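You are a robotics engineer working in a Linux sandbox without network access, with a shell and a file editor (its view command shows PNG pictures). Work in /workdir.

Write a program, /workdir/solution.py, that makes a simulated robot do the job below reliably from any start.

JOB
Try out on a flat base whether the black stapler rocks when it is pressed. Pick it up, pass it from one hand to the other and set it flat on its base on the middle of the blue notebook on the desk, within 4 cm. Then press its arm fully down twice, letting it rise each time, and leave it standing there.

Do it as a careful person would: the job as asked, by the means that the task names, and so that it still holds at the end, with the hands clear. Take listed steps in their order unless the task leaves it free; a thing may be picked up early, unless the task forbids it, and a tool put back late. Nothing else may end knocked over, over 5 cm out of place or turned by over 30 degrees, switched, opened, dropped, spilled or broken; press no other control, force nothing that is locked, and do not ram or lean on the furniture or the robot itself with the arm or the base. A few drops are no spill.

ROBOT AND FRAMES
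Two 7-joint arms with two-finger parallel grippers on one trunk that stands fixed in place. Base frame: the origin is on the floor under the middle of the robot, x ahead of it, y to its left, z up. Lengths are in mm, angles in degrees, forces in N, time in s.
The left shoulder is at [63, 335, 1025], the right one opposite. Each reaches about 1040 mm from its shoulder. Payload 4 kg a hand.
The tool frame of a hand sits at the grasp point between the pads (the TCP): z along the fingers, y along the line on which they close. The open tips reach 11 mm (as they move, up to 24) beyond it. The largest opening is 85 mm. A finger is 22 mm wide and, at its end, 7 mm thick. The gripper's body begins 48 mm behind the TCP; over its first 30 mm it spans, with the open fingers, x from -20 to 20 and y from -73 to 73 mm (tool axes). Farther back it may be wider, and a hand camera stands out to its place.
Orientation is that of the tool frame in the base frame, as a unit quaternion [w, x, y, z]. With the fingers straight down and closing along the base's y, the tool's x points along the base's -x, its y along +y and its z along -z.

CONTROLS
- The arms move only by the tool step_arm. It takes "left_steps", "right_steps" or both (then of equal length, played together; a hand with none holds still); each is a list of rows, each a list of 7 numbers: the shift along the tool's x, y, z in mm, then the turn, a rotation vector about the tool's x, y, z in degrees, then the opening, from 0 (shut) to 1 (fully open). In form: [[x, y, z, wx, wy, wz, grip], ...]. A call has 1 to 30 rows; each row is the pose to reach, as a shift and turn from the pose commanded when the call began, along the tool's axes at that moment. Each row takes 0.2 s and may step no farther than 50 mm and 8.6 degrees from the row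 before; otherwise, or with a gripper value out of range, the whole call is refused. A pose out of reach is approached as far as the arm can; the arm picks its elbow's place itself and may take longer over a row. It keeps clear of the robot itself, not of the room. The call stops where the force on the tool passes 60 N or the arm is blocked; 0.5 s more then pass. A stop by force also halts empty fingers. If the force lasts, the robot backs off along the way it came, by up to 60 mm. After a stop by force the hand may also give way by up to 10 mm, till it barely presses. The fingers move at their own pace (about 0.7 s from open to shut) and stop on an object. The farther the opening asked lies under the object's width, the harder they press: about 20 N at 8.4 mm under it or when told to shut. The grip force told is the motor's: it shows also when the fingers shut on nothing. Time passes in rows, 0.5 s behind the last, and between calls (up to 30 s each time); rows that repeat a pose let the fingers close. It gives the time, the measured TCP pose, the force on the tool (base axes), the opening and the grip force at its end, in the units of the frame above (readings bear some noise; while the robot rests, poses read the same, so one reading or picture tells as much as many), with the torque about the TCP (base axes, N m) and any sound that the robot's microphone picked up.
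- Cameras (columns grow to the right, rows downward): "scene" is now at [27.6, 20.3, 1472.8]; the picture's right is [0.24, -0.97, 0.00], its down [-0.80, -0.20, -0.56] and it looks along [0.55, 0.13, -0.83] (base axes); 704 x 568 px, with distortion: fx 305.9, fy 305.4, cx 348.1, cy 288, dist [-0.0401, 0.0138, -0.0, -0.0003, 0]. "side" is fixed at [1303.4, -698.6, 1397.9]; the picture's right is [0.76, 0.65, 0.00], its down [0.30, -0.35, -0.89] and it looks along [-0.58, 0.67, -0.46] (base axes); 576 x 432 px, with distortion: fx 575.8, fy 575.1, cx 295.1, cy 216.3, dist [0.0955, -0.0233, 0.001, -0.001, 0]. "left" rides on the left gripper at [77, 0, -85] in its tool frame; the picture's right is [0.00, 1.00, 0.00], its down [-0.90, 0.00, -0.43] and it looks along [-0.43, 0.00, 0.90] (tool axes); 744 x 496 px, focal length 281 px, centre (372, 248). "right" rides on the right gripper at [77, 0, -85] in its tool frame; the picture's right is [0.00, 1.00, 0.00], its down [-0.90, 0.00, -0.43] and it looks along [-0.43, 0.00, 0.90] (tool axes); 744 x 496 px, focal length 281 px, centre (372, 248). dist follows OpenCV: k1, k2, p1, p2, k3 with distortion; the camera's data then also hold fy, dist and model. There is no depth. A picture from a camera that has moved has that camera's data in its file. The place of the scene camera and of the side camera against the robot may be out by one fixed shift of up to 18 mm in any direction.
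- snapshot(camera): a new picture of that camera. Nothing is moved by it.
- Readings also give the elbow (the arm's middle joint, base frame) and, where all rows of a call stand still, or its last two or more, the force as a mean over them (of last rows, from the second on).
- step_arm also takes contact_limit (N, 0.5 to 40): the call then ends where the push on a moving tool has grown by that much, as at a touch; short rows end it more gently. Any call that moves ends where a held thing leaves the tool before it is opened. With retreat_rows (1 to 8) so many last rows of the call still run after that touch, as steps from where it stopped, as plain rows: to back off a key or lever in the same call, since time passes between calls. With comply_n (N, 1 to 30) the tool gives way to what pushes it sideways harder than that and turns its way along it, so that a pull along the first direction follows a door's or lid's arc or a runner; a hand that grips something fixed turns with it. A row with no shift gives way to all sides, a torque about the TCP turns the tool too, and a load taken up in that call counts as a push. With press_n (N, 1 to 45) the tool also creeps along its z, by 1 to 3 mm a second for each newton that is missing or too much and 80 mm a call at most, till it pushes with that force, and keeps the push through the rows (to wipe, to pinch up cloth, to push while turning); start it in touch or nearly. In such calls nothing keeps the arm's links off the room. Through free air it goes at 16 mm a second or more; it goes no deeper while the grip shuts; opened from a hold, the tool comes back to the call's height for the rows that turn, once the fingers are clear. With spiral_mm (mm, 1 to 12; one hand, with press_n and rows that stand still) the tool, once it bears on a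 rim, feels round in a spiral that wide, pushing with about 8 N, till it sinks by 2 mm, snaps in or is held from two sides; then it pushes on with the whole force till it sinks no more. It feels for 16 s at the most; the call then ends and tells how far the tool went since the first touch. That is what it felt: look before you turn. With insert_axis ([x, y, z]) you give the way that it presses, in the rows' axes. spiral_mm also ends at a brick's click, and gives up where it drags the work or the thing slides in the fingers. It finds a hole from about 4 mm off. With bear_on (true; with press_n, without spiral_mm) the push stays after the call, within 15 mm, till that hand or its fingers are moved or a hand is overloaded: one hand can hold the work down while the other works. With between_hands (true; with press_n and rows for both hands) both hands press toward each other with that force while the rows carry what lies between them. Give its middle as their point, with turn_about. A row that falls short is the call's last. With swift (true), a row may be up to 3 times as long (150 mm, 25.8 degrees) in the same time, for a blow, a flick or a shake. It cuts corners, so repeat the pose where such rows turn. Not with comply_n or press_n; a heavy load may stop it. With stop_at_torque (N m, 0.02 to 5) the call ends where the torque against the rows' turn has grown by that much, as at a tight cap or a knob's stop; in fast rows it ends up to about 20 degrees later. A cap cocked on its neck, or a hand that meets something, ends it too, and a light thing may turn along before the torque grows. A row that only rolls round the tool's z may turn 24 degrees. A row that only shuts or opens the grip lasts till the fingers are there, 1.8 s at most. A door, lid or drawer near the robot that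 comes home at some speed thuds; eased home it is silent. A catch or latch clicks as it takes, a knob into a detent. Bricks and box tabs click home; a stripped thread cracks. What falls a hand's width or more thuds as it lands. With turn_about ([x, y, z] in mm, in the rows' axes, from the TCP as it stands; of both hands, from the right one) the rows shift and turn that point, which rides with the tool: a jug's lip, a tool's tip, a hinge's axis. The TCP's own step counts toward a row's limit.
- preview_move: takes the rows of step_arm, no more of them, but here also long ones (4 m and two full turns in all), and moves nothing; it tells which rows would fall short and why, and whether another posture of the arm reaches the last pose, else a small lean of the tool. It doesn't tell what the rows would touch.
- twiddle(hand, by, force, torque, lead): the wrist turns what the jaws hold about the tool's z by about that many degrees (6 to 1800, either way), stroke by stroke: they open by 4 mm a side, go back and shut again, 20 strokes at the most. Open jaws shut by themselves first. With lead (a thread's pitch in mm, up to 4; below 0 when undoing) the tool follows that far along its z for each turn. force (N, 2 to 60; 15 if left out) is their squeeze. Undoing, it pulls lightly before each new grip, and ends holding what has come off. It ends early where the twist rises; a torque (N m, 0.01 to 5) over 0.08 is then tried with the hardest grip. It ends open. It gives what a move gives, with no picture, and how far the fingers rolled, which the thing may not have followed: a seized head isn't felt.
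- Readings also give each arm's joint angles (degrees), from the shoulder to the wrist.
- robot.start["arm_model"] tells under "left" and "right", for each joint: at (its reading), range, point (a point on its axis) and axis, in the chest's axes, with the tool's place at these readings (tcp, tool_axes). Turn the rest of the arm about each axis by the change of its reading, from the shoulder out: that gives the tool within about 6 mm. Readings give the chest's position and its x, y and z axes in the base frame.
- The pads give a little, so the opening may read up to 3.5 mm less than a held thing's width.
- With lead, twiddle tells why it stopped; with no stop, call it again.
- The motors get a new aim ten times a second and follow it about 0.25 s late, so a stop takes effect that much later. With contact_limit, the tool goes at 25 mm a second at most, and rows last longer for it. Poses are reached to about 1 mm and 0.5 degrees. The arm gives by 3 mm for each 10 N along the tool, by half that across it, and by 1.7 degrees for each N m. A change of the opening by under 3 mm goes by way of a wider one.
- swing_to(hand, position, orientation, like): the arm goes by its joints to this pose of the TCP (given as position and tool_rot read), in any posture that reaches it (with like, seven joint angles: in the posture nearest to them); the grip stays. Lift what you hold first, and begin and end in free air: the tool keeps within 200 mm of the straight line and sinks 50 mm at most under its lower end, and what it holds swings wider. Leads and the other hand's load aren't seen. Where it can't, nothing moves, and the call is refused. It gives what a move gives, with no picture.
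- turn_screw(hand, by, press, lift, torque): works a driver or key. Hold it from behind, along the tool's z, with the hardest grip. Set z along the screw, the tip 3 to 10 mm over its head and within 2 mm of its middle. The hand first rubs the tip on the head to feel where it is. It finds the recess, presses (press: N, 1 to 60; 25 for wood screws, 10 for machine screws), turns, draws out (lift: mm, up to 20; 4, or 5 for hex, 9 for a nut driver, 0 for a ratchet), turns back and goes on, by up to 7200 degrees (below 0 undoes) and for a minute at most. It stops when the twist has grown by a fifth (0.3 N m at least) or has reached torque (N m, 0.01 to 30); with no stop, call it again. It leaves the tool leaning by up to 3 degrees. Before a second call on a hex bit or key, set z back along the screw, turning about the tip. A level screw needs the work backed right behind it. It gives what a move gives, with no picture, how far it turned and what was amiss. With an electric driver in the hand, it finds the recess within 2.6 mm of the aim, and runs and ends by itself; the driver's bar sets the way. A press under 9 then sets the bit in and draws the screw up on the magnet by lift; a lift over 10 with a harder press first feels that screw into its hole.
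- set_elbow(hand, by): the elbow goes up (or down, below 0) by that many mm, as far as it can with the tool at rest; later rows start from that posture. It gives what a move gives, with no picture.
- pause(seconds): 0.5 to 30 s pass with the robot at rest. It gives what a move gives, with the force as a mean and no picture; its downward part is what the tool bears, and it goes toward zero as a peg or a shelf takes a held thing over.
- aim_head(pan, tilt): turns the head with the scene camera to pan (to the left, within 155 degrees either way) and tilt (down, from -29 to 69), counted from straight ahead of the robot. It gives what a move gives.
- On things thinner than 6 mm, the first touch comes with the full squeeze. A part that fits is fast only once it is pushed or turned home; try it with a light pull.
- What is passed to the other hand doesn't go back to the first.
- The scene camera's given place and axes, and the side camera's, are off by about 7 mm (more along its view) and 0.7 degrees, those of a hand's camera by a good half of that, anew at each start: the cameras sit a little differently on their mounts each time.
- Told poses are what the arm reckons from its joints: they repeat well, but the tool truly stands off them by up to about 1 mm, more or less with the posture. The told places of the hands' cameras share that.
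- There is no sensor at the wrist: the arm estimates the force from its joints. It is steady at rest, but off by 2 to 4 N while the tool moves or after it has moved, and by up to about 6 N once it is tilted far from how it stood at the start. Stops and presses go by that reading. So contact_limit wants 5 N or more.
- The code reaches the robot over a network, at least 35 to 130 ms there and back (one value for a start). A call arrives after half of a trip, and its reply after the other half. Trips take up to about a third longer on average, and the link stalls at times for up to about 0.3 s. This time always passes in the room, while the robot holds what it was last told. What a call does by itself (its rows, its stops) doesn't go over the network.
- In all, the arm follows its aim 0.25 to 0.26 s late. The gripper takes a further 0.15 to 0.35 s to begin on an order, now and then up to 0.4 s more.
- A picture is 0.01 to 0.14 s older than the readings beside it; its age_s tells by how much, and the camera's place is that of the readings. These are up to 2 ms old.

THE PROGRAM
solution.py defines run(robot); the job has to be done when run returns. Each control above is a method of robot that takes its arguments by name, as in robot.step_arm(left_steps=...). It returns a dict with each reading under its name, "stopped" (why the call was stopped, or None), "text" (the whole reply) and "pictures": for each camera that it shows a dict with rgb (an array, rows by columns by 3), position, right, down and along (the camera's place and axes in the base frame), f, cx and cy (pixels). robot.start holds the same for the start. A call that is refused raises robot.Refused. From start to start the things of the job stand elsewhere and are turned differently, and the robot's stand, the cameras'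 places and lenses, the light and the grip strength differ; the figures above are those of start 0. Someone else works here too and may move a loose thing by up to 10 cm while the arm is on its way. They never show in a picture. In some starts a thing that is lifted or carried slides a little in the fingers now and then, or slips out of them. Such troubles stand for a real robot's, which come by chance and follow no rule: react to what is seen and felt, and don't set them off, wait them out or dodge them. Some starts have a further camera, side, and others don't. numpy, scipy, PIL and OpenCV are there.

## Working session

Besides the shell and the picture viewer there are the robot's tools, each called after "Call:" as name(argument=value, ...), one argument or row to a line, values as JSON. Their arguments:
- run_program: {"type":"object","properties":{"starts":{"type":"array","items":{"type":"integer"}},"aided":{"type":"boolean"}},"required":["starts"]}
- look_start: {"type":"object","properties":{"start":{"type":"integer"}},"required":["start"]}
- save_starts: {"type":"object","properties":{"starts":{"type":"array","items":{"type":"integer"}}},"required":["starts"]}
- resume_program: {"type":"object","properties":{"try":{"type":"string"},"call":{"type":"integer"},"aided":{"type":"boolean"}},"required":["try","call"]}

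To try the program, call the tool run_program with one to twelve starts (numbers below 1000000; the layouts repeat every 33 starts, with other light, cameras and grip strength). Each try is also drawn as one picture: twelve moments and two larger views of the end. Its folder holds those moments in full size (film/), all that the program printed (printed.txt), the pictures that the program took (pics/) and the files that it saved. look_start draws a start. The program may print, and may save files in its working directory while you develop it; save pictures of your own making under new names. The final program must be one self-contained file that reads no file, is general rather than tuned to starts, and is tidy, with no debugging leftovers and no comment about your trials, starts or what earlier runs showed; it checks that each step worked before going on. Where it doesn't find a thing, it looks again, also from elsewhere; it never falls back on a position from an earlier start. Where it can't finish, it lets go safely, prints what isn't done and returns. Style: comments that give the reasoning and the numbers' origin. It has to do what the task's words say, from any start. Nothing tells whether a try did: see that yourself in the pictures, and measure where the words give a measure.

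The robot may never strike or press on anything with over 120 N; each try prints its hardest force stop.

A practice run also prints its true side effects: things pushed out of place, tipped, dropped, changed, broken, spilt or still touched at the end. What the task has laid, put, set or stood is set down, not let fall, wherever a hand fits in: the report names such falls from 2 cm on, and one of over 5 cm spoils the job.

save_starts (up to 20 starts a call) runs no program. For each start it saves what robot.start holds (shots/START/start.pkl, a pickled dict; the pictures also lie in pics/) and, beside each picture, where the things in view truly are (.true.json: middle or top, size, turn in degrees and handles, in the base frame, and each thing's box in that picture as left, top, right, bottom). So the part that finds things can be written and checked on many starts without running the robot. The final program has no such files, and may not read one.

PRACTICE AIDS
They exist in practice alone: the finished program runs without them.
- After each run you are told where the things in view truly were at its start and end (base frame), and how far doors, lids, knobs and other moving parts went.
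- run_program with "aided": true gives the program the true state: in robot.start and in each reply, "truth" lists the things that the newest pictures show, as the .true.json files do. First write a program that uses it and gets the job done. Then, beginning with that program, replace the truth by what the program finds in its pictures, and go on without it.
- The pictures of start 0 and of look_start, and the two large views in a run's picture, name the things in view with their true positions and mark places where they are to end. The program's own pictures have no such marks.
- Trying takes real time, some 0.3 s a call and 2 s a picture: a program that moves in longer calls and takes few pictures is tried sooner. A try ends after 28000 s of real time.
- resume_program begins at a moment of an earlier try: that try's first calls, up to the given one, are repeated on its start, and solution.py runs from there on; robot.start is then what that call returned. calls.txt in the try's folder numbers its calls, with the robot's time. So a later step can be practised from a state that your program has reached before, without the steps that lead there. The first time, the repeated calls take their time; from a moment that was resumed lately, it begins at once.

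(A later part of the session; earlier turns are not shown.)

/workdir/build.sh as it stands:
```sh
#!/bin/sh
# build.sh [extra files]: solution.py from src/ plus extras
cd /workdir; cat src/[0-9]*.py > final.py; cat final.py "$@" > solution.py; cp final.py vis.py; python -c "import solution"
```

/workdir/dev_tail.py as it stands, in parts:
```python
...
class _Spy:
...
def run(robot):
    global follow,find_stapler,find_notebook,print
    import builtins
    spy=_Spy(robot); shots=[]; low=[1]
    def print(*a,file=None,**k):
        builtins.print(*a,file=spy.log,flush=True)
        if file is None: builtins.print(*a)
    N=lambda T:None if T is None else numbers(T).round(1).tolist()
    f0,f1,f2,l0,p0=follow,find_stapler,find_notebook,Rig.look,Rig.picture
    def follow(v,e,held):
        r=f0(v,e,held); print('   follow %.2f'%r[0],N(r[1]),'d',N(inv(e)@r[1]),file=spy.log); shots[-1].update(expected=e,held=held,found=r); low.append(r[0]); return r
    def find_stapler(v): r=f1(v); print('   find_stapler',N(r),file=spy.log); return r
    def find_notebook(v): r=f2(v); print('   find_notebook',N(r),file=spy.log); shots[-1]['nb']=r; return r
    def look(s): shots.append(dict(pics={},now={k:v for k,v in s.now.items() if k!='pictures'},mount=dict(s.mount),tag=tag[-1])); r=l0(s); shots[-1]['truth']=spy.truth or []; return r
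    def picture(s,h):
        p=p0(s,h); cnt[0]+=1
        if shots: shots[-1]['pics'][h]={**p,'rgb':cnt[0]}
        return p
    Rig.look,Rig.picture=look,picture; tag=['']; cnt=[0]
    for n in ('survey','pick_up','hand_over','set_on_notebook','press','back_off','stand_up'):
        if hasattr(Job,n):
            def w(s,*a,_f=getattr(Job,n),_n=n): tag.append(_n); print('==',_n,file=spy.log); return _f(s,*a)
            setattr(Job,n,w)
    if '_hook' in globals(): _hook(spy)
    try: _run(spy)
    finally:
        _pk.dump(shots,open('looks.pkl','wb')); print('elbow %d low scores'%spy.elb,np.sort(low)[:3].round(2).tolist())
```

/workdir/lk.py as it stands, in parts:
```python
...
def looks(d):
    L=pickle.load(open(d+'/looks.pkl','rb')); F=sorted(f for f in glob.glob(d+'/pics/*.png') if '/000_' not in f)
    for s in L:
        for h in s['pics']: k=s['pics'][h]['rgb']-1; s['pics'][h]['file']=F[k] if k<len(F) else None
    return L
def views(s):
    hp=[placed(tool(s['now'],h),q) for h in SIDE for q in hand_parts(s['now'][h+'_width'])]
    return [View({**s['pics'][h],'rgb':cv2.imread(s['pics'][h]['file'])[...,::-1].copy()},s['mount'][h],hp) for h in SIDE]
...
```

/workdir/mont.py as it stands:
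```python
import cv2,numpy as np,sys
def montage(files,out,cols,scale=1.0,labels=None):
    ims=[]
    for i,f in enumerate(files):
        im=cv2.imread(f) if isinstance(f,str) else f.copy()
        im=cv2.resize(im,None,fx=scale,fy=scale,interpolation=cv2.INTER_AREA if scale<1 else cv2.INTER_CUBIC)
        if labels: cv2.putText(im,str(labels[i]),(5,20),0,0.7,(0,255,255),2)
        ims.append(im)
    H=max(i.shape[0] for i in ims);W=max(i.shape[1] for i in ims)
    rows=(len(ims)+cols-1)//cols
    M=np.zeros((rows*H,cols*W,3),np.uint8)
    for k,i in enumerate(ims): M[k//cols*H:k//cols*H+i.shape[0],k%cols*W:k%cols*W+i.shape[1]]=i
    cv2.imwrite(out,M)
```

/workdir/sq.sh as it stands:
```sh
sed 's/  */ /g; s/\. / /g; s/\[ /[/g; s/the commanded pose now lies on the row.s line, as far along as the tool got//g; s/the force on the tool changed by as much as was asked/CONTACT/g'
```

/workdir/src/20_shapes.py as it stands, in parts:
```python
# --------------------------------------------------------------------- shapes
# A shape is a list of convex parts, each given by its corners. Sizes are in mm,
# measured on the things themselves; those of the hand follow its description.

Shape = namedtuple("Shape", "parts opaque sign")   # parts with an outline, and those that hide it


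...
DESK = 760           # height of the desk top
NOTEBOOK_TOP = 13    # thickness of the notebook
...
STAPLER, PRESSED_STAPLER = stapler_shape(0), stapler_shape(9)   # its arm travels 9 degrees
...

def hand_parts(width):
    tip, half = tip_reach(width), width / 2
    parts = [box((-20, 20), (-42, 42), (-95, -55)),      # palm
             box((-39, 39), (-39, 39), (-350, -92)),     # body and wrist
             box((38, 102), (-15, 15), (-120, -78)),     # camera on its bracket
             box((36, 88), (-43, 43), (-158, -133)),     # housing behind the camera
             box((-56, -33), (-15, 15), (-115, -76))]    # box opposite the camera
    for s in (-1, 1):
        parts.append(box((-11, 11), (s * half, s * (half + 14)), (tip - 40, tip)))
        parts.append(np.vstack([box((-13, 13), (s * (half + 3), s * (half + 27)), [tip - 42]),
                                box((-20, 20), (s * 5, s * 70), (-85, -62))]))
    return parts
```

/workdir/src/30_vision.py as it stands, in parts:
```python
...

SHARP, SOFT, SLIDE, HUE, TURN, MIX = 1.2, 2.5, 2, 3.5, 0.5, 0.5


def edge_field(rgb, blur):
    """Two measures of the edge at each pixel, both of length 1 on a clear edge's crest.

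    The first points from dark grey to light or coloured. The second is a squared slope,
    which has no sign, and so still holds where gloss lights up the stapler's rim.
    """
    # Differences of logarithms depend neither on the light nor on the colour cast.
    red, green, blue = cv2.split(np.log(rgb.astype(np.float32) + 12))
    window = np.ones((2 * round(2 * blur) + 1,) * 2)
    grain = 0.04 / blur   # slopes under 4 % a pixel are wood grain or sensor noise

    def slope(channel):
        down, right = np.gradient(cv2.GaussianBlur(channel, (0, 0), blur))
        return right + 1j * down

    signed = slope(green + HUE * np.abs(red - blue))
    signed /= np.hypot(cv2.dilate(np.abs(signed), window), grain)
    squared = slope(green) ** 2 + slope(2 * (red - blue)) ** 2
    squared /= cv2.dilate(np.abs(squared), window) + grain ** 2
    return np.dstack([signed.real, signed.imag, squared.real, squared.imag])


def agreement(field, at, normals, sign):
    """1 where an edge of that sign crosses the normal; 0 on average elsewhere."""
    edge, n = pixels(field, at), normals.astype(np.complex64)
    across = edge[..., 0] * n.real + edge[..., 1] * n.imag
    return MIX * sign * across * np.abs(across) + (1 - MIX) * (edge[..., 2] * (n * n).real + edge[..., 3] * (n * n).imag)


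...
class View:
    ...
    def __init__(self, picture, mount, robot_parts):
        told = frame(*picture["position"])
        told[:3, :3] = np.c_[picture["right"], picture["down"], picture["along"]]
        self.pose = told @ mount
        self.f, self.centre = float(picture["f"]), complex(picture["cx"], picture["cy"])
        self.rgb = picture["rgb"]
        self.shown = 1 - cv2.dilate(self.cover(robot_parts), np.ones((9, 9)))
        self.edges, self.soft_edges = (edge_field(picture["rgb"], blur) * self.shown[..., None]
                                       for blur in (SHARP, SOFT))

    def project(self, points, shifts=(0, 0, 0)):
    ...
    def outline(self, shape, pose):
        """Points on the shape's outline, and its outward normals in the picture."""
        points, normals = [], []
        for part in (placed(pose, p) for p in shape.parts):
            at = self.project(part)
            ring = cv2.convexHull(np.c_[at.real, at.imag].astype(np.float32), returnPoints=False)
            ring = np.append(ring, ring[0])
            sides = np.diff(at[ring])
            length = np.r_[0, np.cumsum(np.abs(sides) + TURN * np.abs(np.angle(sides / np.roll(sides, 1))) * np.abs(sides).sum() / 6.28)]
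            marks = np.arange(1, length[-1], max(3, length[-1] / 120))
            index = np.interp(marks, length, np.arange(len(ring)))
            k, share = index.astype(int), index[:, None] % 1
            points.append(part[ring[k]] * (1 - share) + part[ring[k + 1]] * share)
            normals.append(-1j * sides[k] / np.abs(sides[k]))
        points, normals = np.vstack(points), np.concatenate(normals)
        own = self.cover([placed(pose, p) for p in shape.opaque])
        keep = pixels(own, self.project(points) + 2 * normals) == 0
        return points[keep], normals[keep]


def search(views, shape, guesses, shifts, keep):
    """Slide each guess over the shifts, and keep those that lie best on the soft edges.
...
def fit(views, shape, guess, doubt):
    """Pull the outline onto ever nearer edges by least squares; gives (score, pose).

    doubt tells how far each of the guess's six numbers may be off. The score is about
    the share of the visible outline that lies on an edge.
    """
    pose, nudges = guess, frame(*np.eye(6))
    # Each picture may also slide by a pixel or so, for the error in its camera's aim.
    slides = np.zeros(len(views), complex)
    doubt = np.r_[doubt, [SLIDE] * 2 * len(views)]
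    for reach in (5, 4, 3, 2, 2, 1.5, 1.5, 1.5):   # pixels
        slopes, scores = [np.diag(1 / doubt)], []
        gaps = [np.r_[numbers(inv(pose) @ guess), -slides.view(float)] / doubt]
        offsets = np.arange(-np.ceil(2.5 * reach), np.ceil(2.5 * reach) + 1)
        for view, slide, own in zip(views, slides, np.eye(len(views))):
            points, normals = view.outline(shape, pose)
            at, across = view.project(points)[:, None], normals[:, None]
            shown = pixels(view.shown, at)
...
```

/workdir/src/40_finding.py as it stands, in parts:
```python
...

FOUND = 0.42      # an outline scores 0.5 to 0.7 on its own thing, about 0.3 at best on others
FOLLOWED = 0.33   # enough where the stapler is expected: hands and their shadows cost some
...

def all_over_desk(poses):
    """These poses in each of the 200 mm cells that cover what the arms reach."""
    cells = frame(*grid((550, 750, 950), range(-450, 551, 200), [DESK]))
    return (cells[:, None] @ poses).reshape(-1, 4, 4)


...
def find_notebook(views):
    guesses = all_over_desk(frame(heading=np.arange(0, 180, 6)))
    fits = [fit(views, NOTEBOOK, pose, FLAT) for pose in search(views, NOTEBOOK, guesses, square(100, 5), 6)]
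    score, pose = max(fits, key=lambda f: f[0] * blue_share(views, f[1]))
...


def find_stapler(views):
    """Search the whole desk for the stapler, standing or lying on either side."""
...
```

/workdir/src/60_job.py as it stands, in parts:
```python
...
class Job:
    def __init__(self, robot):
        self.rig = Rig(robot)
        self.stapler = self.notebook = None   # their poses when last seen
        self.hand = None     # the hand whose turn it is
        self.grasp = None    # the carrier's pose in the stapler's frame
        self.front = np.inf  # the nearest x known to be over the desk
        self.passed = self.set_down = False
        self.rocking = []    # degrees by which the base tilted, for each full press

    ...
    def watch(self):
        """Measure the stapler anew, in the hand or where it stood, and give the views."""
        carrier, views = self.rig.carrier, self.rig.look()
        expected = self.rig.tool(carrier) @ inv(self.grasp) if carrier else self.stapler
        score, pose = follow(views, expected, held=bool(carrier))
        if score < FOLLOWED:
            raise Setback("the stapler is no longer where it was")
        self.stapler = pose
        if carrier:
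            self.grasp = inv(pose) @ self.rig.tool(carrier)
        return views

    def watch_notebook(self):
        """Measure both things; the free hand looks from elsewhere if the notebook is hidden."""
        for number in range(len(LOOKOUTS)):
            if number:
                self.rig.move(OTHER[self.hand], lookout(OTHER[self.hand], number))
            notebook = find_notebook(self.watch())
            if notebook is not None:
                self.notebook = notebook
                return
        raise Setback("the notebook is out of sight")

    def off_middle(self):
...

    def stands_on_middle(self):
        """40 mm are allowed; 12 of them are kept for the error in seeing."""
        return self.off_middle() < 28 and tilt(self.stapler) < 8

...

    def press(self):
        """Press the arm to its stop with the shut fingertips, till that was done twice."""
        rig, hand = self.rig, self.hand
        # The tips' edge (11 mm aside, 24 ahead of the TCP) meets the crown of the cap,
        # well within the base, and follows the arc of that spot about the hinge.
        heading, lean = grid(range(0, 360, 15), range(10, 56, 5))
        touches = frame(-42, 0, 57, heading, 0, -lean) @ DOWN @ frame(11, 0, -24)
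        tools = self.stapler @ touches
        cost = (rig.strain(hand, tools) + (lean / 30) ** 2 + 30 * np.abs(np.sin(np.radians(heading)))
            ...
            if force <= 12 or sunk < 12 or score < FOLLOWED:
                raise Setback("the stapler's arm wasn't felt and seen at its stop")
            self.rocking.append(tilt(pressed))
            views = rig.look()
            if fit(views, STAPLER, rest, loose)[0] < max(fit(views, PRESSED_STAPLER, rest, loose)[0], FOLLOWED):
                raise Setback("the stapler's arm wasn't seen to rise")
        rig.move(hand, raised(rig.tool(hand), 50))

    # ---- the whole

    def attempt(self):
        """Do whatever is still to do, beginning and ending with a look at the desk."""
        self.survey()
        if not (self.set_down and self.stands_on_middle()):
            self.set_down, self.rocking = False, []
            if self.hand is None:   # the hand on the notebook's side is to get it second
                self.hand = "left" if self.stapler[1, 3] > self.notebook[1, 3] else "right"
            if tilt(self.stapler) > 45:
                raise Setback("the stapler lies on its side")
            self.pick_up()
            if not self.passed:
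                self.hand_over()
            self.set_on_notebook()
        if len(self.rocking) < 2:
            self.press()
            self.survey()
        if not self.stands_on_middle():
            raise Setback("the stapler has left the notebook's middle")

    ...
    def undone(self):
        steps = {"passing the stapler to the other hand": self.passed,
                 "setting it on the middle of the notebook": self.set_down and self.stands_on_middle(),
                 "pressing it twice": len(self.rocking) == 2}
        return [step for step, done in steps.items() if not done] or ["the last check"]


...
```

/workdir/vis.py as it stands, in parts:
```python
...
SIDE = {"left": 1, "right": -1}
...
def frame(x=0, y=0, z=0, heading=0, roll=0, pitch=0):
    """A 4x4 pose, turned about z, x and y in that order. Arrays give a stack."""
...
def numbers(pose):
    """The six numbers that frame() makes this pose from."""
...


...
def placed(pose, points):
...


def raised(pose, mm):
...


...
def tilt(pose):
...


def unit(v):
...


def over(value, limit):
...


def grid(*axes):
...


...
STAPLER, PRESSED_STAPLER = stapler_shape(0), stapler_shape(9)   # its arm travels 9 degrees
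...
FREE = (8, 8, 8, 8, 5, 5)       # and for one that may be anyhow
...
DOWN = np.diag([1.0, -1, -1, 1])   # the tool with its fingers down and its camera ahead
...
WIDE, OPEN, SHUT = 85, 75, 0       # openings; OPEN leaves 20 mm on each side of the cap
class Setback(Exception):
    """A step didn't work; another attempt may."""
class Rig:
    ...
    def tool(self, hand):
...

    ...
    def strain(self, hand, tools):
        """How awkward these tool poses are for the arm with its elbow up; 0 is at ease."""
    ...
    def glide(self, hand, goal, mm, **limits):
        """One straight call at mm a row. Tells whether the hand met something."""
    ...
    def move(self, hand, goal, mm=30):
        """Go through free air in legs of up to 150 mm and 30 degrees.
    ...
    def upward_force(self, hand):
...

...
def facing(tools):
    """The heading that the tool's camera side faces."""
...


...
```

```bash
cd /workdir && cat ev7.py; cat data.py; grep -n "follow 0.3\|follow 0.4[0-2]" -B2 runs/011_*/log.txt | sh sq.sh | cut -c1-220 | head -40
```

```text
from ev import *
import vis,sys
rng=np.random.default_rng(0); R={}
def rec(tag,S,B,sc): R.setdefault(tag,[]).append((n,np.r_[numbers(inv(S@frame(z=45))@B@frame(z=45)),sc]))
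for n,sh in runs():
    if n=='008_start20': continue
    for i,s in enumerate(sh):
        S=A.true_pose(s); tag=s['tag']
        if S is None or tag not in sys.argv[1:]: continue
        V=views(n,s); held=[h for h in SIDE if 25<s['now'][h+'_width']<48]
        if tag in('survey','end'):
            B=find_stapler(V)
            if B is None: print('none',n,tag)
            else: rec(tag,S,B,1)
            continue
        g=S@frame(z=45)@frame(*rng.normal(0,[2,.3,1.5,.3,1,3] if held else [3,3,.5,1.5,0,0] if tag=='hover' else [1.5,1,.5,.5,0,0]))@frame(z=-45)
        if tag in('pressed','ready'):
            a,b=fit(V,PRESSED_STAPLER,g,(2,2,1,1,3,3)),fit(V,STAPLER,g,(2,2,1,1,3,3))
            if tag=='ready': a,b=b,a
            rec(tag+'_arm',S,a[1],a[0]-b[0])
            if tag=='pressed': continue
        sc,B=follow(V,g,bool(held)); rec(tag,S,B,sc)
        if tag=='at':
            E=A.true_pose(sh[i-1])
            if not near(E,S,10,10): sc,B=follow(V,E,False); print(n,'moved',numbers(inv(E)@S),round(sc,2),numbers(inv(E)@B))
            else:
                for d in(-45,-30,30,45): sc,B=follow(V,S@frame(d),False); rec('slid',S@frame(d),B,-sc*near(B,S@frame(d),6,5))
for k,r in R.items():
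    e=np.array([x[1] for x in r]); print(k,len(e),'mean',e[:,:6].mean(0),'std',e[:,:6].std(0),'max',abs(e[:,:6]).max(0),'score',np.sort(e[:,6])[[0,1,2,len(e)//2]].round(2).tolist(),r[e[:,6].argmin()][0],r[abs(e[:,4]).argmax()][0])
import pickle,glob,numpy as np
import aided as A
def runs(pat='runs/00[678]_*'):
    for d in sorted(glob.glob(pat),key=lambda d:(d[5:8],int(d.split('start')[1]))):
        try: yield d[5:],pickle.load(open(d+'/shots.pkl','rb'))
        except FileNotFoundError: pass
def tool(now,h):
    w,x,y,z=now[h+'_tool_rot']; T=A.frame(*now[h+'_position']); T[:3,:3]=A.Rot.from_quat([x,y,z,w]).as_matrix(); return T
def nbpose(s):
    nb=A.thing(s,'notebook'); return None if nb is None else A.frame(*nb['centre'][:2],760,nb['yaw'])
runs/011_start105/log.txt-20-44 step_ l 808 237 799 92 -9 12 | F 0 0 4 w 35.3 | j 1 69 -3 35 -10 66 -90 | e 453 326 1175 
runs/011_start105/log.txt-21-46 step_ l 808 238 861 92 -9 13 | F 0 0 -3 w 35.3 | j 2 66 -3 31 -10 73 -91 | e 445 325 1195 
runs/011_start105/log.txt:22: follow 0.36 [807.4, 196.7, 824.2, 90.8, -0.4, 0.5] d [-1.1, 1.4, 0.3, -0.8, -1.3, -0.0]
--
runs/011_start107/log.txt-37-67 step_ l 551 270 800 44 0 12 | F -3 0 2 w 34.7 | j -3 47 -8 86 -4 56 -44 | e 366 352 1313 
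runs/011_start107/log.txt-38-69 step_ l 551 270 863 44 0 12 | F 0 0 0 w 34.7 | j -3 41 -8 83 -4 64 -45 | e 337 350 1341 
runs/011_start107/log.txt:39: follow 0.41 [523.5, 243.0, 823.3, 44.1, -0.8, 0.6] d [-1.5, -0.9, -1.2, 0.2, -0.5, 0.8]
```

```bash
cd /workdir && python lk.py 011_start105 2 3
```

```text
[(0, 'survey', 21), (1, 'pick_u', 36), (2, 'pick_u', 41), (3, 'pick_u', 46), (4, 'hand_o', 56), (5, 'hand_o', 62), (6, 'hand_o', 67), (7, 'set_on', 77), (8, 'set_on', 81), (9, 'set_on', 91), (10, 'press', 95), (11, 'press', 107), (12, 'press', 110), (13, 'press', 117), (14, 'press', 121), (15, 'survey', 128)]
```

View /workdir/viz/m.png

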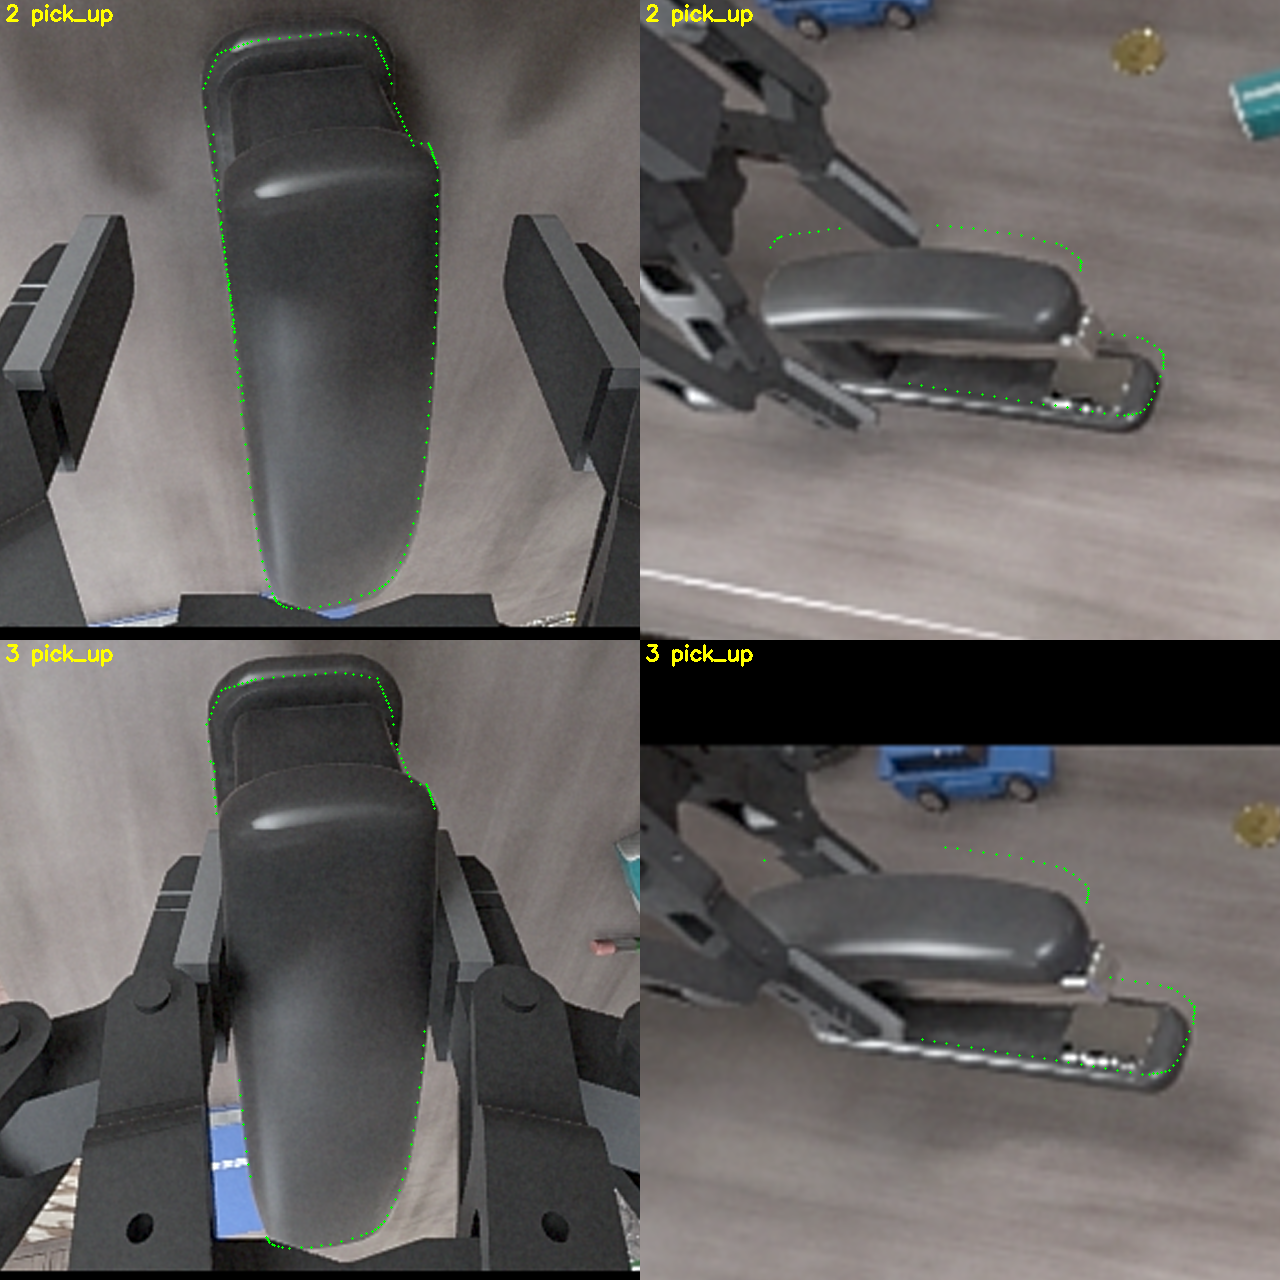

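```bash
cd /workdir && cat > t1.py <<'E'
from lk import *
for r in sorted(glob.glob('runs/011_*')):
    L=looks(r); out=[]
    for i,s in enumerate(L):
        if 'found' in s and s['found'][0]<0.47:
            V=views(s); out.append((i,s['tag'][:4],round(float(s['found'][0]),2),[round(float(fit([v],STAPLER,s['found'][1],FREE)[0]),2) for v in V]))
    print(r[-3:],out)
E
python t1.py
```

```text
100 []
101 [(1, 'pick', 0.45, [0.44, 0.43])]
102 []
103 [(2, 'pick', 0.07, [0.06, 0.1])]
104 []
105 [(3, 'pick', 0.36, [0.4, 0.42])]
106 [(3, 'pick', 0.47, [0.5, 0.45])]
107 [(2, 'pick', 0.08, [0.02, 0.18]), (5, 'pick', 0.45, [0.4, 0.49]), (6, 'pick', 0.41, [0.31, 0.46])]
```

```bash
cd /workdir && f=$(ls shots/1/pics/*scene*.true.json); python -c "
import json,sys
d=json.load(open('$f'))
d=d if isinstance(d,list) else d.get('things',d)
for t in d:
    if 'stapl' in t['name'] or 'noteb' in t['name']: print(t)
"; grep -h "arm [0-9]" runs/010_start14/log.txt | awk '{print $NF}' | sort -n | uniq -c | tail -5; grep -h "slip\|left the" runs/0*/printed.txt runs/0*/log.txt | cut -c1-200 | head
```

```text
{'name': 'stapler', 'centre': [638.0, 358.0, 776.0], 'size': [150.0, 38.0, 32.0], 'yaw': -41.0, 'tilt': 0, 'foot_top_z': [760.0, 792.0], 'box': [238, 256, 279, 285]}
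{'name': 'notebook', 'centre': [694.0, -18.0, 766.0], 'size': [155.0, 210.0, 13.0], 'yaw': 158.0, 'tilt': 0, 'foot_top_z': [760.0, 773.0], 'box': [336, 238, 400, 288]}
{'name': 'stapler arm', 'centre': [639.0, 357.0, 801.0], 'handles': [[608.0, 384.0, 816.0]], 'moves': 'turns', 'axis': [-0.65, -0.76, 0.0], 'pivot': [683.0, 320.0, 784.0], 'now': -0.0, 'shut_open': [0.0, 9.0], 'box': [235, 249, 277, 276]}
     40 9.0
play right 37.3 [ 470. -260. 1100.   12.   -0.  -38.] err 29.7 0.2 stopped in row 1 (left hand): the held thing left the tool; the commanded pose is now the measured one F [0.5, 0.6, 3.2] w 85.2 [  5.
      S [739. 342. 760.  71.   0.   0.] G [-657.   59.  340.  -59.   -0.  -38.] nb [726.0, -25.0] ['stopped in row 1 (left hand): the held thing left the tool; the commanded pose is now the measured o
play right 53.2 [ 752. -150.  861.   65.   -2.  -52.] err 84.6 19.6 stopped in row 7 (right hand): the held thing left the tool; the commanded pose is now the measured one F [1.0, -0.6, 0.0] w 0.0 [-1
      S [757. -22. 760. -99.   0.   0.] G [128.  15. 101. 164.  -2. -52.] nb [776.0, -207.0] ['stopped in row 7 (right hand): the held thing left the tool; the commanded pose is now the measured one']
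play right 28.0 [ 470. -260. 1101.   12.   -0.  -38.] err 29.0 0.2 stopped in row 1 (left hand): the held thing left the tool; the commanded pose is now the measured one F [-0.8, 2.1, -0.4] w 85.0 [  
      S [813. 213. 760.  92.   0.   0.] G [-461.  359.  341.  -80.   -0.  -38.] nb [765.0, -177.0] ['stopped in row 1 (left hand): the held thing left the tool; the commanded pose is now the measured 
play left 46.7 [812. 249. 858.  92. -10.  12.] err 5.5 0.4 stopped in row 7 (left hand): the held thing left the tool; the commanded pose is now the measured one F [2.5, -2.0, -1.2] w 0.0 [  2.  66.  
      S [816. 217. 760.  91.   0.   0.] G [ 32.   3.  98.   1. -10.  12.] nb [765.0, -177.0] ['stopped in row 7 (left hand): the held thing left the tool; the commanded pose is now the measured one']
play right 70.2 [ 470. -260. 1101.   12.   -0.  -38.] err 29.8 0.2 stopped in row 1 (left hand): the held thing left the tool; the commanded pose is now the measured one F [0.8, 1.2, -1.5] w 85.0 [  1
      S [777.  34. 760.  89.   0.   0.] G [-300.  302.  341.  -77.   -0.  -38.] nb [765.0, -177.0] ['stopped in row 1 (left hand): the held thing left the tool; the commanded pose is now the measured 
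```

```bash
cd /workdir && cp -r src src_v011 && python - <<'E'
import re
p='src/60_job.py'; s=open(p).read()
a=s.index("    def press(self):"); b=s.index("    # ---- the whole")
s=s[:a]+'''    def standing(self):
        """The stapler's pose, set level under its cap, which is the part seen best."""
        x, y, _ = placed(self.stapler, [0, 0, 45])
        return frame(x, y, DESK + NOTEBOOK_TOP, numbers(self.stapler)[3])

    def press(self, touch):
        """Press the arm to its stop, see how the base stands meanwhile, and lift off."""
        rig, hand, rest = self.rig, self.hand, self.standing()
        way = rest[:3, :3] @ unit(np.array([-0.2, 0, -1]))   # the touched spot's arc about the hinge
        rig.move(hand, frame(*-12 * way) @ rest @ touch, 10)
        idle = rig.upward_force(hand)
        # The spring gives with 3 to 6 N over 15 mm, so 12 N can only be the stop. The
        # robot's own arm yields about 1 mm a newton, so the way asked for is longer.
        asked = 0
        for step in (12 + 28, 4, 4, 4):
            rig.glide(hand, frame(*step * way) @ rig.tool(hand), 2.5)
            asked += step
            force = rig.upward_force(hand) - idle
            if force > 12:
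                break
        sunk = (rig.tool(hand) - rest @ touch)[:3, 3] @ way
        _, pressed = fit(rig.look(), PRESSED_STAPLER, rest, ROCKING)
        rig.glide(hand, frame(*-(asked + 25) * way) @ rig.tool(hand), 5)
        if force <= 12 or not 11 < sunk < 24:
            raise Setback("the stapler's arm wasn't felt at its stop")
        self.rocking.append(tilt(pressed))

    def press_twice(self):
        rig, hand = self.rig, self.hand
        # The shut tips' edge (11 mm aside, 24 ahead of the TCP) meets the crown of the cap
        # well within the base, with the hand leaning along the stapler, not across it.
        heading, lean = grid(range(0, 360, 15), range(10, 56, 5))
        touches = frame(-42, 0, 57, heading, 0, -lean) @ DOWN @ frame(11, 0, -24)
        tools = self.standing() @ touches
        cost = (rig.strain(hand, tools) + (lean / 30) ** 2 + 30 * np.abs(np.sin(np.radians(heading)))
                + ((facing(tools) + SIDE[hand] * 50) / 50) ** 2)
        touch = touches[cost.argmin()]

        rig.opening[hand] = SHUT
        rig.move(hand, raised(self.standing() @ touch, 70))
        while True:
            views = self.watch_notebook()
            if not self.stands_on_middle():
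                raise Setback("the stapler no longer stands on the notebook's middle")
            up, down = (fit(views, shape, self.standing(), ROCKING)[0] for shape in (STAPLER, PRESSED_STAPLER))
            if down > 1.1 * up:
                raise Setback("the stapler's arm hasn't risen")
            if len(self.rocking) == 2:
                break
            self.press(touch)
        self.pressed = True
        rig.move(hand, raised(rig.tool(hand), 50))

'''+s[b:]
s=s.replace('''            notebook = find_notebook(self.watch())
            if notebook is not None:
                self.notebook = notebook
                return
''','''            views = self.watch()
            notebook = find_notebook(views)
            if notebook is not None:
                self.notebook = notebook
                return views
''')
s=s.replace('''        """40 mm are allowed; 12 of them are kept for the error in seeing."""
        return self.off_middle() < 28 and tilt(self.stapler) < 8''','''        """40 mm are allowed, less 12 for errors. There it either stands flat or has tipped over."""
        return self.off_middle() < 28 and tilt(self.stapler) < 20''')
s=s.replace("self.passed = self.set_down = False","self.passed = self.set_down = self.pressed = False")
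s=s.replace("self.set_down, self.rocking = False, []","self.set_down, self.pressed, self.rocking = False, False, []")
s=s.replace('''        if len(self.rocking) < 2:
            self.press()
''','''        if not self.pressed:
            self.press_twice()
''')
s=s.replace('"pressing it twice": len(self.rocking) == 2}','"pressing it twice": self.pressed}')
s=s.replace("        if score < FOLLOWED:\n            raise Setback(\"the stapler is no longer","        if score < (IN_HAND if carrier else FOLLOWED):\n            raise Setback(\"the stapler is no longer")
open(p,'w').write(s)
p='src/40_finding.py'; s=open(p).read()
a=s.index("FOUND = 0.42"); b=s.index("def all_over_desk")
s=s[:a]+'''# An outline scores 0.5 to 0.7 on its own thing in the open, and about 0.3 at best on others.
FOUND = 0.42
FOLLOWED = 0.3   # enough where the stapler is expected: hands and their shadows cost some
IN_HAND = 0.2    # enough where the fingers feel it too

FLAT = (8, 8, 1, 8, 0.5, 0.5)   # doubts for a thing that rests flat on a known surface,
HELD = (4, 1, 4, 1, 1.5, 5)     # for one that can only slide and pivot between the pads,
ROCKING = (2, 2, 1, 1, 3, 3)    # for one that keeps its place, but may tilt,
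FREE = (8, 8, 8, 8, 5, 5)       # and for one that may be anyhow


'''+s[b:]
open(p,'w').write(s)

p='src/30_vision.py'; s=open(p).read()
s=s.replace('''
SHARP, SOFT, SLIDE, HUE, TURN, MIX = 1.2, 2.5, 2, 3.5, 0.5, 0.5

''','')
s=s.replace('''    signed = slope(green + HUE * np.abs(red - blue))
''','''    # Colour counts several times over: the blue cover is hardly lighter than the stapler.
    signed = slope(green + 3.5 * np.abs(red - blue))
''')
s=s.replace('''    across = edge[..., 0] * n.real + edge[..., 1] * n.imag
    return MIX * sign * across * np.abs(across) + (1 - MIX) * (edge[..., 2] * (n * n).real + edge[..., 3] * (n * n).imag)
''','''    signed = edge[..., 0] * n.real + edge[..., 1] * n.imag
    squared = edge[..., 2] * (n * n).real + edge[..., 3] * (n * n).imag
    return (sign * signed * np.abs(signed) + squared) / 2
''')
s=s.replace('''        self.edges, self.soft_edges = (edge_field(picture["rgb"], blur) * self.shown[..., None]
                                       for blur in (SHARP, SOFT))
''','''        # The soft edges are wide enough not to slip through the meshes of a search.
        self.edges, self.soft_edges = (edge_field(self.rgb, blur) * self.shown[..., None]
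                                       for blur in (1.2, 2.5))
''')
s=s.replace('''            length = np.r_[0, np.cumsum(np.abs(sides) + TURN * np.abs(np.angle(sides / np.roll(sides, 1))) * np.abs(sides).sum() / 6.28)]
''','''            # A third of the points go to the bends, as only these fix a bar lengthwise.
            bends = np.abs(np.angle(sides / np.roll(sides, 1))) / (2 * np.pi)
            length = np.r_[0, np.cumsum(np.abs(sides) + bends * np.abs(sides).sum() / 2)]
''')
s=s.replace('''may also slide by a pixel or so,''','''may also slide by 2 pixels or so,''').replace("[SLIDE] * 2 * len(views)","[2, 2] * len(views)")
open(p,'w').write(s)
p='src/20_shapes.py'; s=open(p).read()
s=s.replace('''# A shape is a list of convex parts, each given by its corners. Sizes are in mm,
# measured on the things themselves; those of the hand follow its description.

Shape = namedtuple("Shape", "parts opaque sign")   # parts with an outline, and those that hide it
''','''# A shape has convex parts, given by their corners, that make its outline, and opaque ones
# that hide some of it. Its sign is 1 where it is darker or greyer than what is round it,
# -1 where it is more coloured, and 0 where that varies. The sizes are those of the things
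# themselves, and of the hand as its maker describes it.

Shape = namedtuple("Shape", "parts opaque sign")
''')
s=s.replace('''def hand_parts(width):
''','''def hand_parts(width):
    """What a hand hides from the cameras, as convex parts in its tool frame."""
''')
open(p,'w').write(s)
E
sed -i "s/'set_on_notebook','press','back_off'/'set_on_notebook','press','press_twice','back_off'/" dev_tail.py
python - <<'E'
p='/workdir/dev_tail.py'; s=open(p).read()
s=s.replace("global follow,find_stapler,find_notebook,print","global follow,find_stapler,find_notebook,print,fit")
s=s.replace("    def find_stapler(v):","    f3=fit\n    def fit(v,sh,g,d):\n        r=f3(v,sh,g,d)\n        if d is ROCKING: print('   fit',sh is STAPLER and 'up' or 'down','%.2f tilt %.1f'%(r[0],tilt(r[1])),file=spy.log)\n        return r\n    def find_stapler(v):")
open(p,'w').write(s)
E
./build.sh dev_tail.py; python -c "
for s in (124,125,126,127,128,130,134,138,145,154,156,146): print(s,s%33,end='; ')"
```

```text
124 25; 125 26; 126 27; 127 28; 128 29; 130 31; 134 2; 138 6; 145 13; 154 22; 156 24; 146 14; 
```

Call:
run_program(
  starts=[124,125,126,127,128,130,134,138,145,154,156,146],
)

```text
start 124: the program ran to its end; ended at 133 s after 88 calls; force stops 0; side effects: none; picture: runs/012_start124/film.png
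truly, at the start (base frame, mm): stapler middle [724.0, 27.0, 776.0], turned -10.0 degrees; notebook middle [696.0, -271.0, 766.0], turned -114.0 degrees; stapler arm middle [725.0, 27.0, 801.0], turned to -0.0 degrees (shut 0.0, open 9.0); eraser middle [835.0, 110.0, 766.0], turned -60.0 degrees; tumbler middle [880.0, -320.0, 806.0], turned -90.0 degrees; coin middle [850.0, 200.0, 761.0], turned -90.0 degrees; toy car middle [850.0, 340.0, 773.0], turned -70.0 degrees; front wheel middle [857.0, 320.0, 766.0], turned to 0.0 degrees (shut 0.0, open 360.0); rear wheel middle [843.0, 360.0, 766.0], turned to 0.0 degrees (shut 0.0, open 360.0)
truly, at the end (base frame, mm): stapler middle [698.0, -271.0, 789.0], turned -140.0 degrees; notebook middle [696.0, -271.0, 766.0], turned -114.0 degrees; stapler arm middle [697.0, -272.0, 814.0], turned to -0.0 degrees (shut 0.0, open 9.0)
truly, parts that move: stapler arm turns from 0 (shut) to 9 (open) degrees: -0 at the start, -0 to 9 on the way, -0 at the end; front wheel turns from 0 (shut) to 360 (open) degrees: 0 at the start, 0 to 0 on the way, 0 at the end; rear wheel turns from 0 (shut) to 360 (open) degrees: 0 at the start, 0 to 0 on the way, 0 at the end
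Done: the stapler stands 4 mm from the notebook's middle, and wasn't seen to rock when pressed.
elbow 458 low scores [0.49, 0.5, 0.52]

start 125: the program ran to its end; ended at 136 s after 90 calls; force stops 0; side effects: none; picture: runs/012_start125/film.png
truly, at the start (base frame, mm): stapler middle [803.0, 153.0, 776.0], turned -175.0 degrees; notebook middle [742.0, -263.0, 766.0], turned -156.0 degrees; stapler arm middle [802.0, 153.0, 801.0], turned to -0.0 degrees (shut 0.0, open 9.0)
truly, at the end (base frame, mm): stapler middle [741.0, -263.0, 789.0], turned 40.0 degrees; notebook middle [742.0, -263.0, 766.0], turned -156.0 degrees; stapler arm middle [742.0, -262.0, 814.0], turned to -0.0 degrees (shut 0.0, open 9.0)
truly, parts that move: stapler arm turns from 0 (shut) to 9 (open) degrees: -0 at the start, -0 to 9 on the way, -0 at the end; front wheel turns from 0 (shut) to 360 (open) degrees: 0 at the start, 0 to 0 on the way, 0 at the end; rear wheel turns from 0 (shut) to 360 (open) degrees: 0 at the start, 0 to 0 on the way, 0 at the end
Done: the stapler stands 9 mm from the notebook's middle, and wasn't seen to rock when pressed.
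elbow 494 low scores [0.38, 0.47, 0.48]

start 126: the program ran to its end; ended at 128 s after 86 calls; force stops 0; side effects: none; picture: runs/012_start126/film.png
truly, at the start (base frame, mm): stapler middle [659.0, 114.0, 776.0], turned -81.0 degrees; notebook middle [709.0, -252.0, 766.0], turned 51.0 degrees; stapler arm middle [659.0, 112.0, 801.0], turned to -0.0 degrees (shut 0.0, open 9.0)
truly, at the end (base frame, mm): stapler middle [712.0, -249.0, 789.0], turned -135.0 degrees; notebook middle [709.0, -252.0, 766.0], turned 51.0 degrees; stapler arm middle [711.0, -250.0, 814.0], turned to -0.0 degrees (shut 0.0, open 9.0)
truly, parts that move: stapler arm turns from 0 (shut) to 9 (open) degrees: -0 at the start, -0 to 9 on the way, -0 at the end; rear wheel turns from 0 (shut) to 360 (open) degrees: 0 at the start, 0 to 0 on the way, 0 at the end; front wheel turns from 0 (shut) to 360 (open) degrees: 0 at the start, 0 to 0 on the way, 0 at the end
Done: the stapler stands 1 mm from the notebook's middle, and wasn't seen to rock when pressed.
elbow 434 low scores [0.5, 0.5, 0.51]

start 127: the program ran to its end; ended at 137 s after 87 calls; force stops 0; side effects: none; picture: runs/012_start127/film.png
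truly, at the start (base frame, mm): stapler middle [844.0, 193.0, 776.0], turned 10.0 degrees; notebook middle [860.0, -117.0, 766.0], turned 161.0 degrees; stapler arm middle [845.0, 193.0, 801.0], turned to -0.0 degrees (shut 0.0, open 9.0)
truly, at the end (base frame, mm): stapler middle [858.0, -114.0, 789.0], turned -120.0 degrees; notebook middle [860.0, -117.0, 766.0], turned 161.0 degrees; stapler arm middle [857.0, -115.0, 814.0], turned to -0.0 degrees (shut 0.0, open 9.0)
truly, parts that move: stapler arm turns from 0 (shut) to 9 (open) degrees: -0 at the start, -0 to 9 on the way, -0 at the end; rear wheel turns from 0 (shut) to 360 (open) degrees: 0 at the start, 0 to 0 on the way, 0 at the end; front wheel turns from 0 (shut) to 360 (open) degrees: 0 at the start, 0 to 0 on the way, 0 at the end
Done: the stapler stands 5 mm from the notebook's middle, and wasn't seen to rock when pressed.
elbow 448 low scores [0.54, 0.55, 0.55]

start 128: the program ran to its end; ended at 139 s after 88 calls; force stops 0; side effects: none; picture: runs/012_start128/film.png
truly, at the start (base frame, mm): stapler middle [717.0, 112.0, 776.0], turned -161.0 degrees; notebook middle [822.0, -158.0, 766.0], turned -98.0 degrees; stapler arm middle [716.0, 112.0, 801.0], turned to -0.0 degrees (shut 0.0, open 9.0)
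truly, at the end (base frame, mm): stapler middle [823.0, -159.0, 789.0], turned 51.0 degrees; notebook middle [822.0, -158.0, 766.0], turned -98.0 degrees; stapler arm middle [824.0, -158.0, 814.0], turned to -0.0 degrees (shut 0.0, open 9.0)
truly, parts that move: stapler arm turns from 0 (shut) to 9 (open) degrees: -0 at the start, -0 to 9 on the way, -0 at the end; front wheel turns from 0 (shut) to 360 (open) degrees: 0 at the start, 0 to 0 on the way, 0 at the end; rear wheel turns from 0 (shut) to 360 (open) degrees: 0 at the start, 0 to 0 on the way, 0 at the end
Done: the stapler stands 16 mm from the notebook's middle, and wasn't seen to rock when pressed.
elbow 468 low scores [0.55, 0.58, 0.61]

start 130: the program ran to its end; ended at 142 s after 89 calls; force stops 0; side effects: none; picture: runs/012_start130/film.png
truly, at the start (base frame, mm): stapler middle [754.0, 2.0, 776.0], turned -166.0 degrees; notebook middle [822.0, -248.0, 766.0], turned 22.0 degrees; stapler arm middle [753.0, 2.0, 801.0], turned to -0.0 degrees (shut 0.0, open 9.0)
truly, at the end (base frame, mm): stapler middle [821.0, -247.0, 789.0], turned 34.0 degrees; notebook middle [822.0, -248.0, 766.0], turned 22.0 degrees; stapler arm middle [822.0, -246.0, 814.0], turned to -0.0 degrees (shut 0.0, open 9.0)
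truly, parts that move: stapler arm turns from 0 (shut) to 9 (open) degrees: -0 at the start, -0 to 9 on the way, -0 at the end
Done: the stapler stands 4 mm from the notebook's middle, and wasn't seen to rock when pressed.
elbow 516 low scores [0.44, 0.44, 0.45]

start 134: the program ran to its end; ended at 146 s after 95 calls; force stops 0; side effects: none; picture: runs/012_start134/film.png
truly, at the start (base frame, mm): stapler middle [801.0, 286.0, 776.0], turned -109.0 degrees; notebook middle [797.0, -351.0, 766.0], turned 53.0 degrees; stapler arm middle [801.0, 285.0, 801.0], turned to -0.0 degrees (shut 0.0, open 9.0)
truly, at the end (base frame, mm): stapler middle [801.0, -347.0, 789.0], turned 30.0 degrees; notebook middle [797.0, -351.0, 766.0], turned 53.0 degrees; stapler arm middle [802.0, -346.0, 814.0], turned to -0.0 degrees (shut 0.0, open 9.0)
truly, parts that move: stapler arm turns from 0 (shut) to 9 (open) degrees: -0 at the start, -0 to 9 on the way, -0 at the end; rear wheel turns from 0 (shut) to 360 (open) degrees: 0 at the start, 0 to 0 on the way, 0 at the end; front wheel turns from 0 (shut) to 360 (open) degrees: 0 at the start, 0 to 0 on the way, 0 at the end
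Done: the stapler stands 14 mm from the notebook's middle, and wasn't seen to rock when pressed.
elbow 486 low scores [0.45, 0.46, 0.47]

start 138: the program ran to its end; ended at 170 s after 104 calls; force stops 0; side effects: none; picture: runs/012_start138/film.png
truly, at the start (base frame, mm): stapler middle [811.0, 201.0, 776.0], turned 92.0 degrees; notebook middle [765.0, -177.0, 766.0], turned -3.0 degrees; stapler arm middle [811.0, 202.0, 801.0], turned to -0.0 degrees (shut 0.0, open 9.0)
truly, at the end (base frame, mm): stapler middle [770.0, -175.0, 789.0], turned 50.0 degrees; notebook middle [765.0, -177.0, 766.0], turned -3.0 degrees; stapler arm middle [771.0, -174.0, 814.0], turned to -0.0 degrees (shut 0.0, open 9.0)
truly, parts that move: stapler arm turns from 0 (shut) to 9 (open) degrees: -0 at the start, -0 to 9 on the way, -0 at the end; rear wheel turns from 0 (shut) to 360 (open) degrees: 0 at the start, 0 to 0 on the way, 0 at the end; front wheel turns from 0 (shut) to 360 (open) degrees: 0 at the start, 0 to 0 on the way, 0 at the end
Setback: the stapler is no longer where it was.
Done: the stapler stands 3 mm from the notebook's middle, and wasn't seen to rock when pressed.
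elbow 424 low scores [0.05, 0.5, 0.53]

start 145: the program ran to its end; ended at 173 s after 107 calls; force stops 0; side effects: none; picture: runs/012_start145/film.png
truly, at the start (base frame, mm): stapler middle [769.0, 45.0, 776.0], turned -140.0 degrees; notebook middle [735.0, -204.0, 766.0], turned -123.0 degrees; stapler arm middle [768.0, 44.0, 801.0], turned to -0.0 degrees (shut 0.0, open 9.0)
truly, at the end (base frame, mm): stapler middle [734.0, -205.0, 789.0], turned 46.0 degrees; notebook middle [735.0, -204.0, 766.0], turned -123.0 degrees; stapler arm middle [735.0, -204.0, 814.0], turned to -0.0 degrees (shut 0.0, open 9.0)
truly, parts that move: stapler arm turns from 0 (shut) to 9 (open) degrees: -0 at the start, -0 to 9 on the way, -0 at the end; front wheel turns from 0 (shut) to 360 (open) degrees: 0 at the start, 0 to 0 on the way, 0 at the end; rear wheel turns from 0 (shut) to 360 (open) degrees: 0 at the start, 0 to 0 on the way, 0 at the end
Setback: the stapler slipped out of the fingers.
Done: the stapler stands 9 mm from the notebook's middle, and wasn't seen to rock when pressed.
elbow 464 low scores [0.43, 0.45, 0.45]

start 154: the program ran to its end; ended at 137 s after 87 calls; force stops 0; side effects: none; picture: runs/012_start154/film.png
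truly, at the start (base frame, mm): stapler middle [763.0, 368.0, 776.0], turned 165.0 degrees; notebook middle [739.0, 60.0, 766.0], turned 23.0 degrees; stapler arm middle [762.0, 368.0, 801.0], turned to -0.0 degrees (shut 0.0, open 9.0)
truly, at the end (base frame, mm): stapler middle [743.0, 63.0, 789.0], turned 61.0 degrees; notebook middle [739.0, 60.0, 766.0], turned 23.0 degrees; stapler arm middle [743.0, 64.0, 814.0], turned to -0.0 degrees (shut 0.0, open 9.0)
truly, parts that move: stapler arm turns from 0 (shut) to 9 (open) degrees: -0 at the start, -0 to 9 on the way, -0 at the end; rear wheel turns from 0 (shut) to 360 (open) degrees: 0 at the start, 0 to 0 on the way, 0 at the end; front wheel turns from 0 (shut) to 360 (open) degrees: 0 at the start, 0 to 0 on the way, 0 at the end
Done: the stapler stands 4 mm from the notebook's middle, and wasn't seen to rock when pressed.
elbow 430 low scores [0.49, 0.51, 0.53]

start 156: the program ran to its end; ended at 208 s after 135 calls; force stops 0; side effects: none; picture: runs/012_start156/film.png
truly, at the start (base frame, mm): stapler middle [787.0, 408.0, 776.0], turned -12.0 degrees; notebook middle [844.0, 50.0, 766.0], turned 88.0 degrees; stapler arm middle [788.0, 408.0, 801.0], turned to -0.0 degrees (shut 0.0, open 9.0)
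truly, at the end (base frame, mm): stapler middle [847.0, 56.0, 789.0], turned -121.0 degrees; notebook middle [844.0, 50.0, 766.0], turned 88.0 degrees; stapler arm middle [847.0, 55.0, 814.0], turned to -0.0 degrees (shut 0.0, open 9.0)
truly, parts that move: stapler arm turns from 0 (shut) to 9 (open) degrees: -0 at the start, -0 to 9 on the way, -0 at the end; rear wheel turns from 0 (shut) to 360 (open) degrees: 0 at the start, 0 to 0 on the way, 0 at the end; front wheel turns from 0 (shut) to 360 (open) degrees: 0 at the start, 0 to 0 on the way, 0 at the end
Setback: the stapler slipped out of the fingers.
Setback: the stapler is no longer where it was.
Done: the stapler stands 4 mm from the notebook's middle, and wasn't seen to rock when pressed.
elbow 423 low scores [0.07, 0.48, 0.52]

start 146: the program ran to its end; ended at 197 s after 126 calls; force stops 0; side effects: none; picture: runs/012_start146/film.png
truly, at the start (base frame, mm): stapler middle [727.0, 78.0, 776.0], turned 10.0 degrees; notebook middle [724.0, -105.0, 766.0], turned 87.0 degrees; stapler arm middle [728.0, 78.0, 801.0], turned to -0.0 degrees (shut 0.0, open 9.0)
truly, at the end (base frame, mm): stapler middle [726.0, -100.0, 789.0], turned -120.0 degrees; notebook middle [724.0, -105.0, 766.0], turned 87.0 degrees; stapler arm middle [725.0, -101.0, 814.0], turned to -0.0 degrees (shut 0.0, open 9.0)
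truly, parts that move: stapler arm turns from 0 (shut) to 9 (open) degrees: -0 at the start, -0 to 9 on the way, -0 at the end; rear wheel turns from 0 (shut) to 360 (open) degrees: 0 at the start, 0 to 0 on the way, 0 at the end; front wheel turns from 0 (shut) to 360 (open) degrees: 0 at the start, 0 to 0 on the way, 0 at the end
Setback: the fingers met something on their way round the stapler.
Setback: the stapler slipped out of the fingers.
Done: the stapler stands 11 mm from the notebook's middle, and wasn't seen to rock when pressed.
elbow 446 low scores [0.52, 0.53, 0.54]
```

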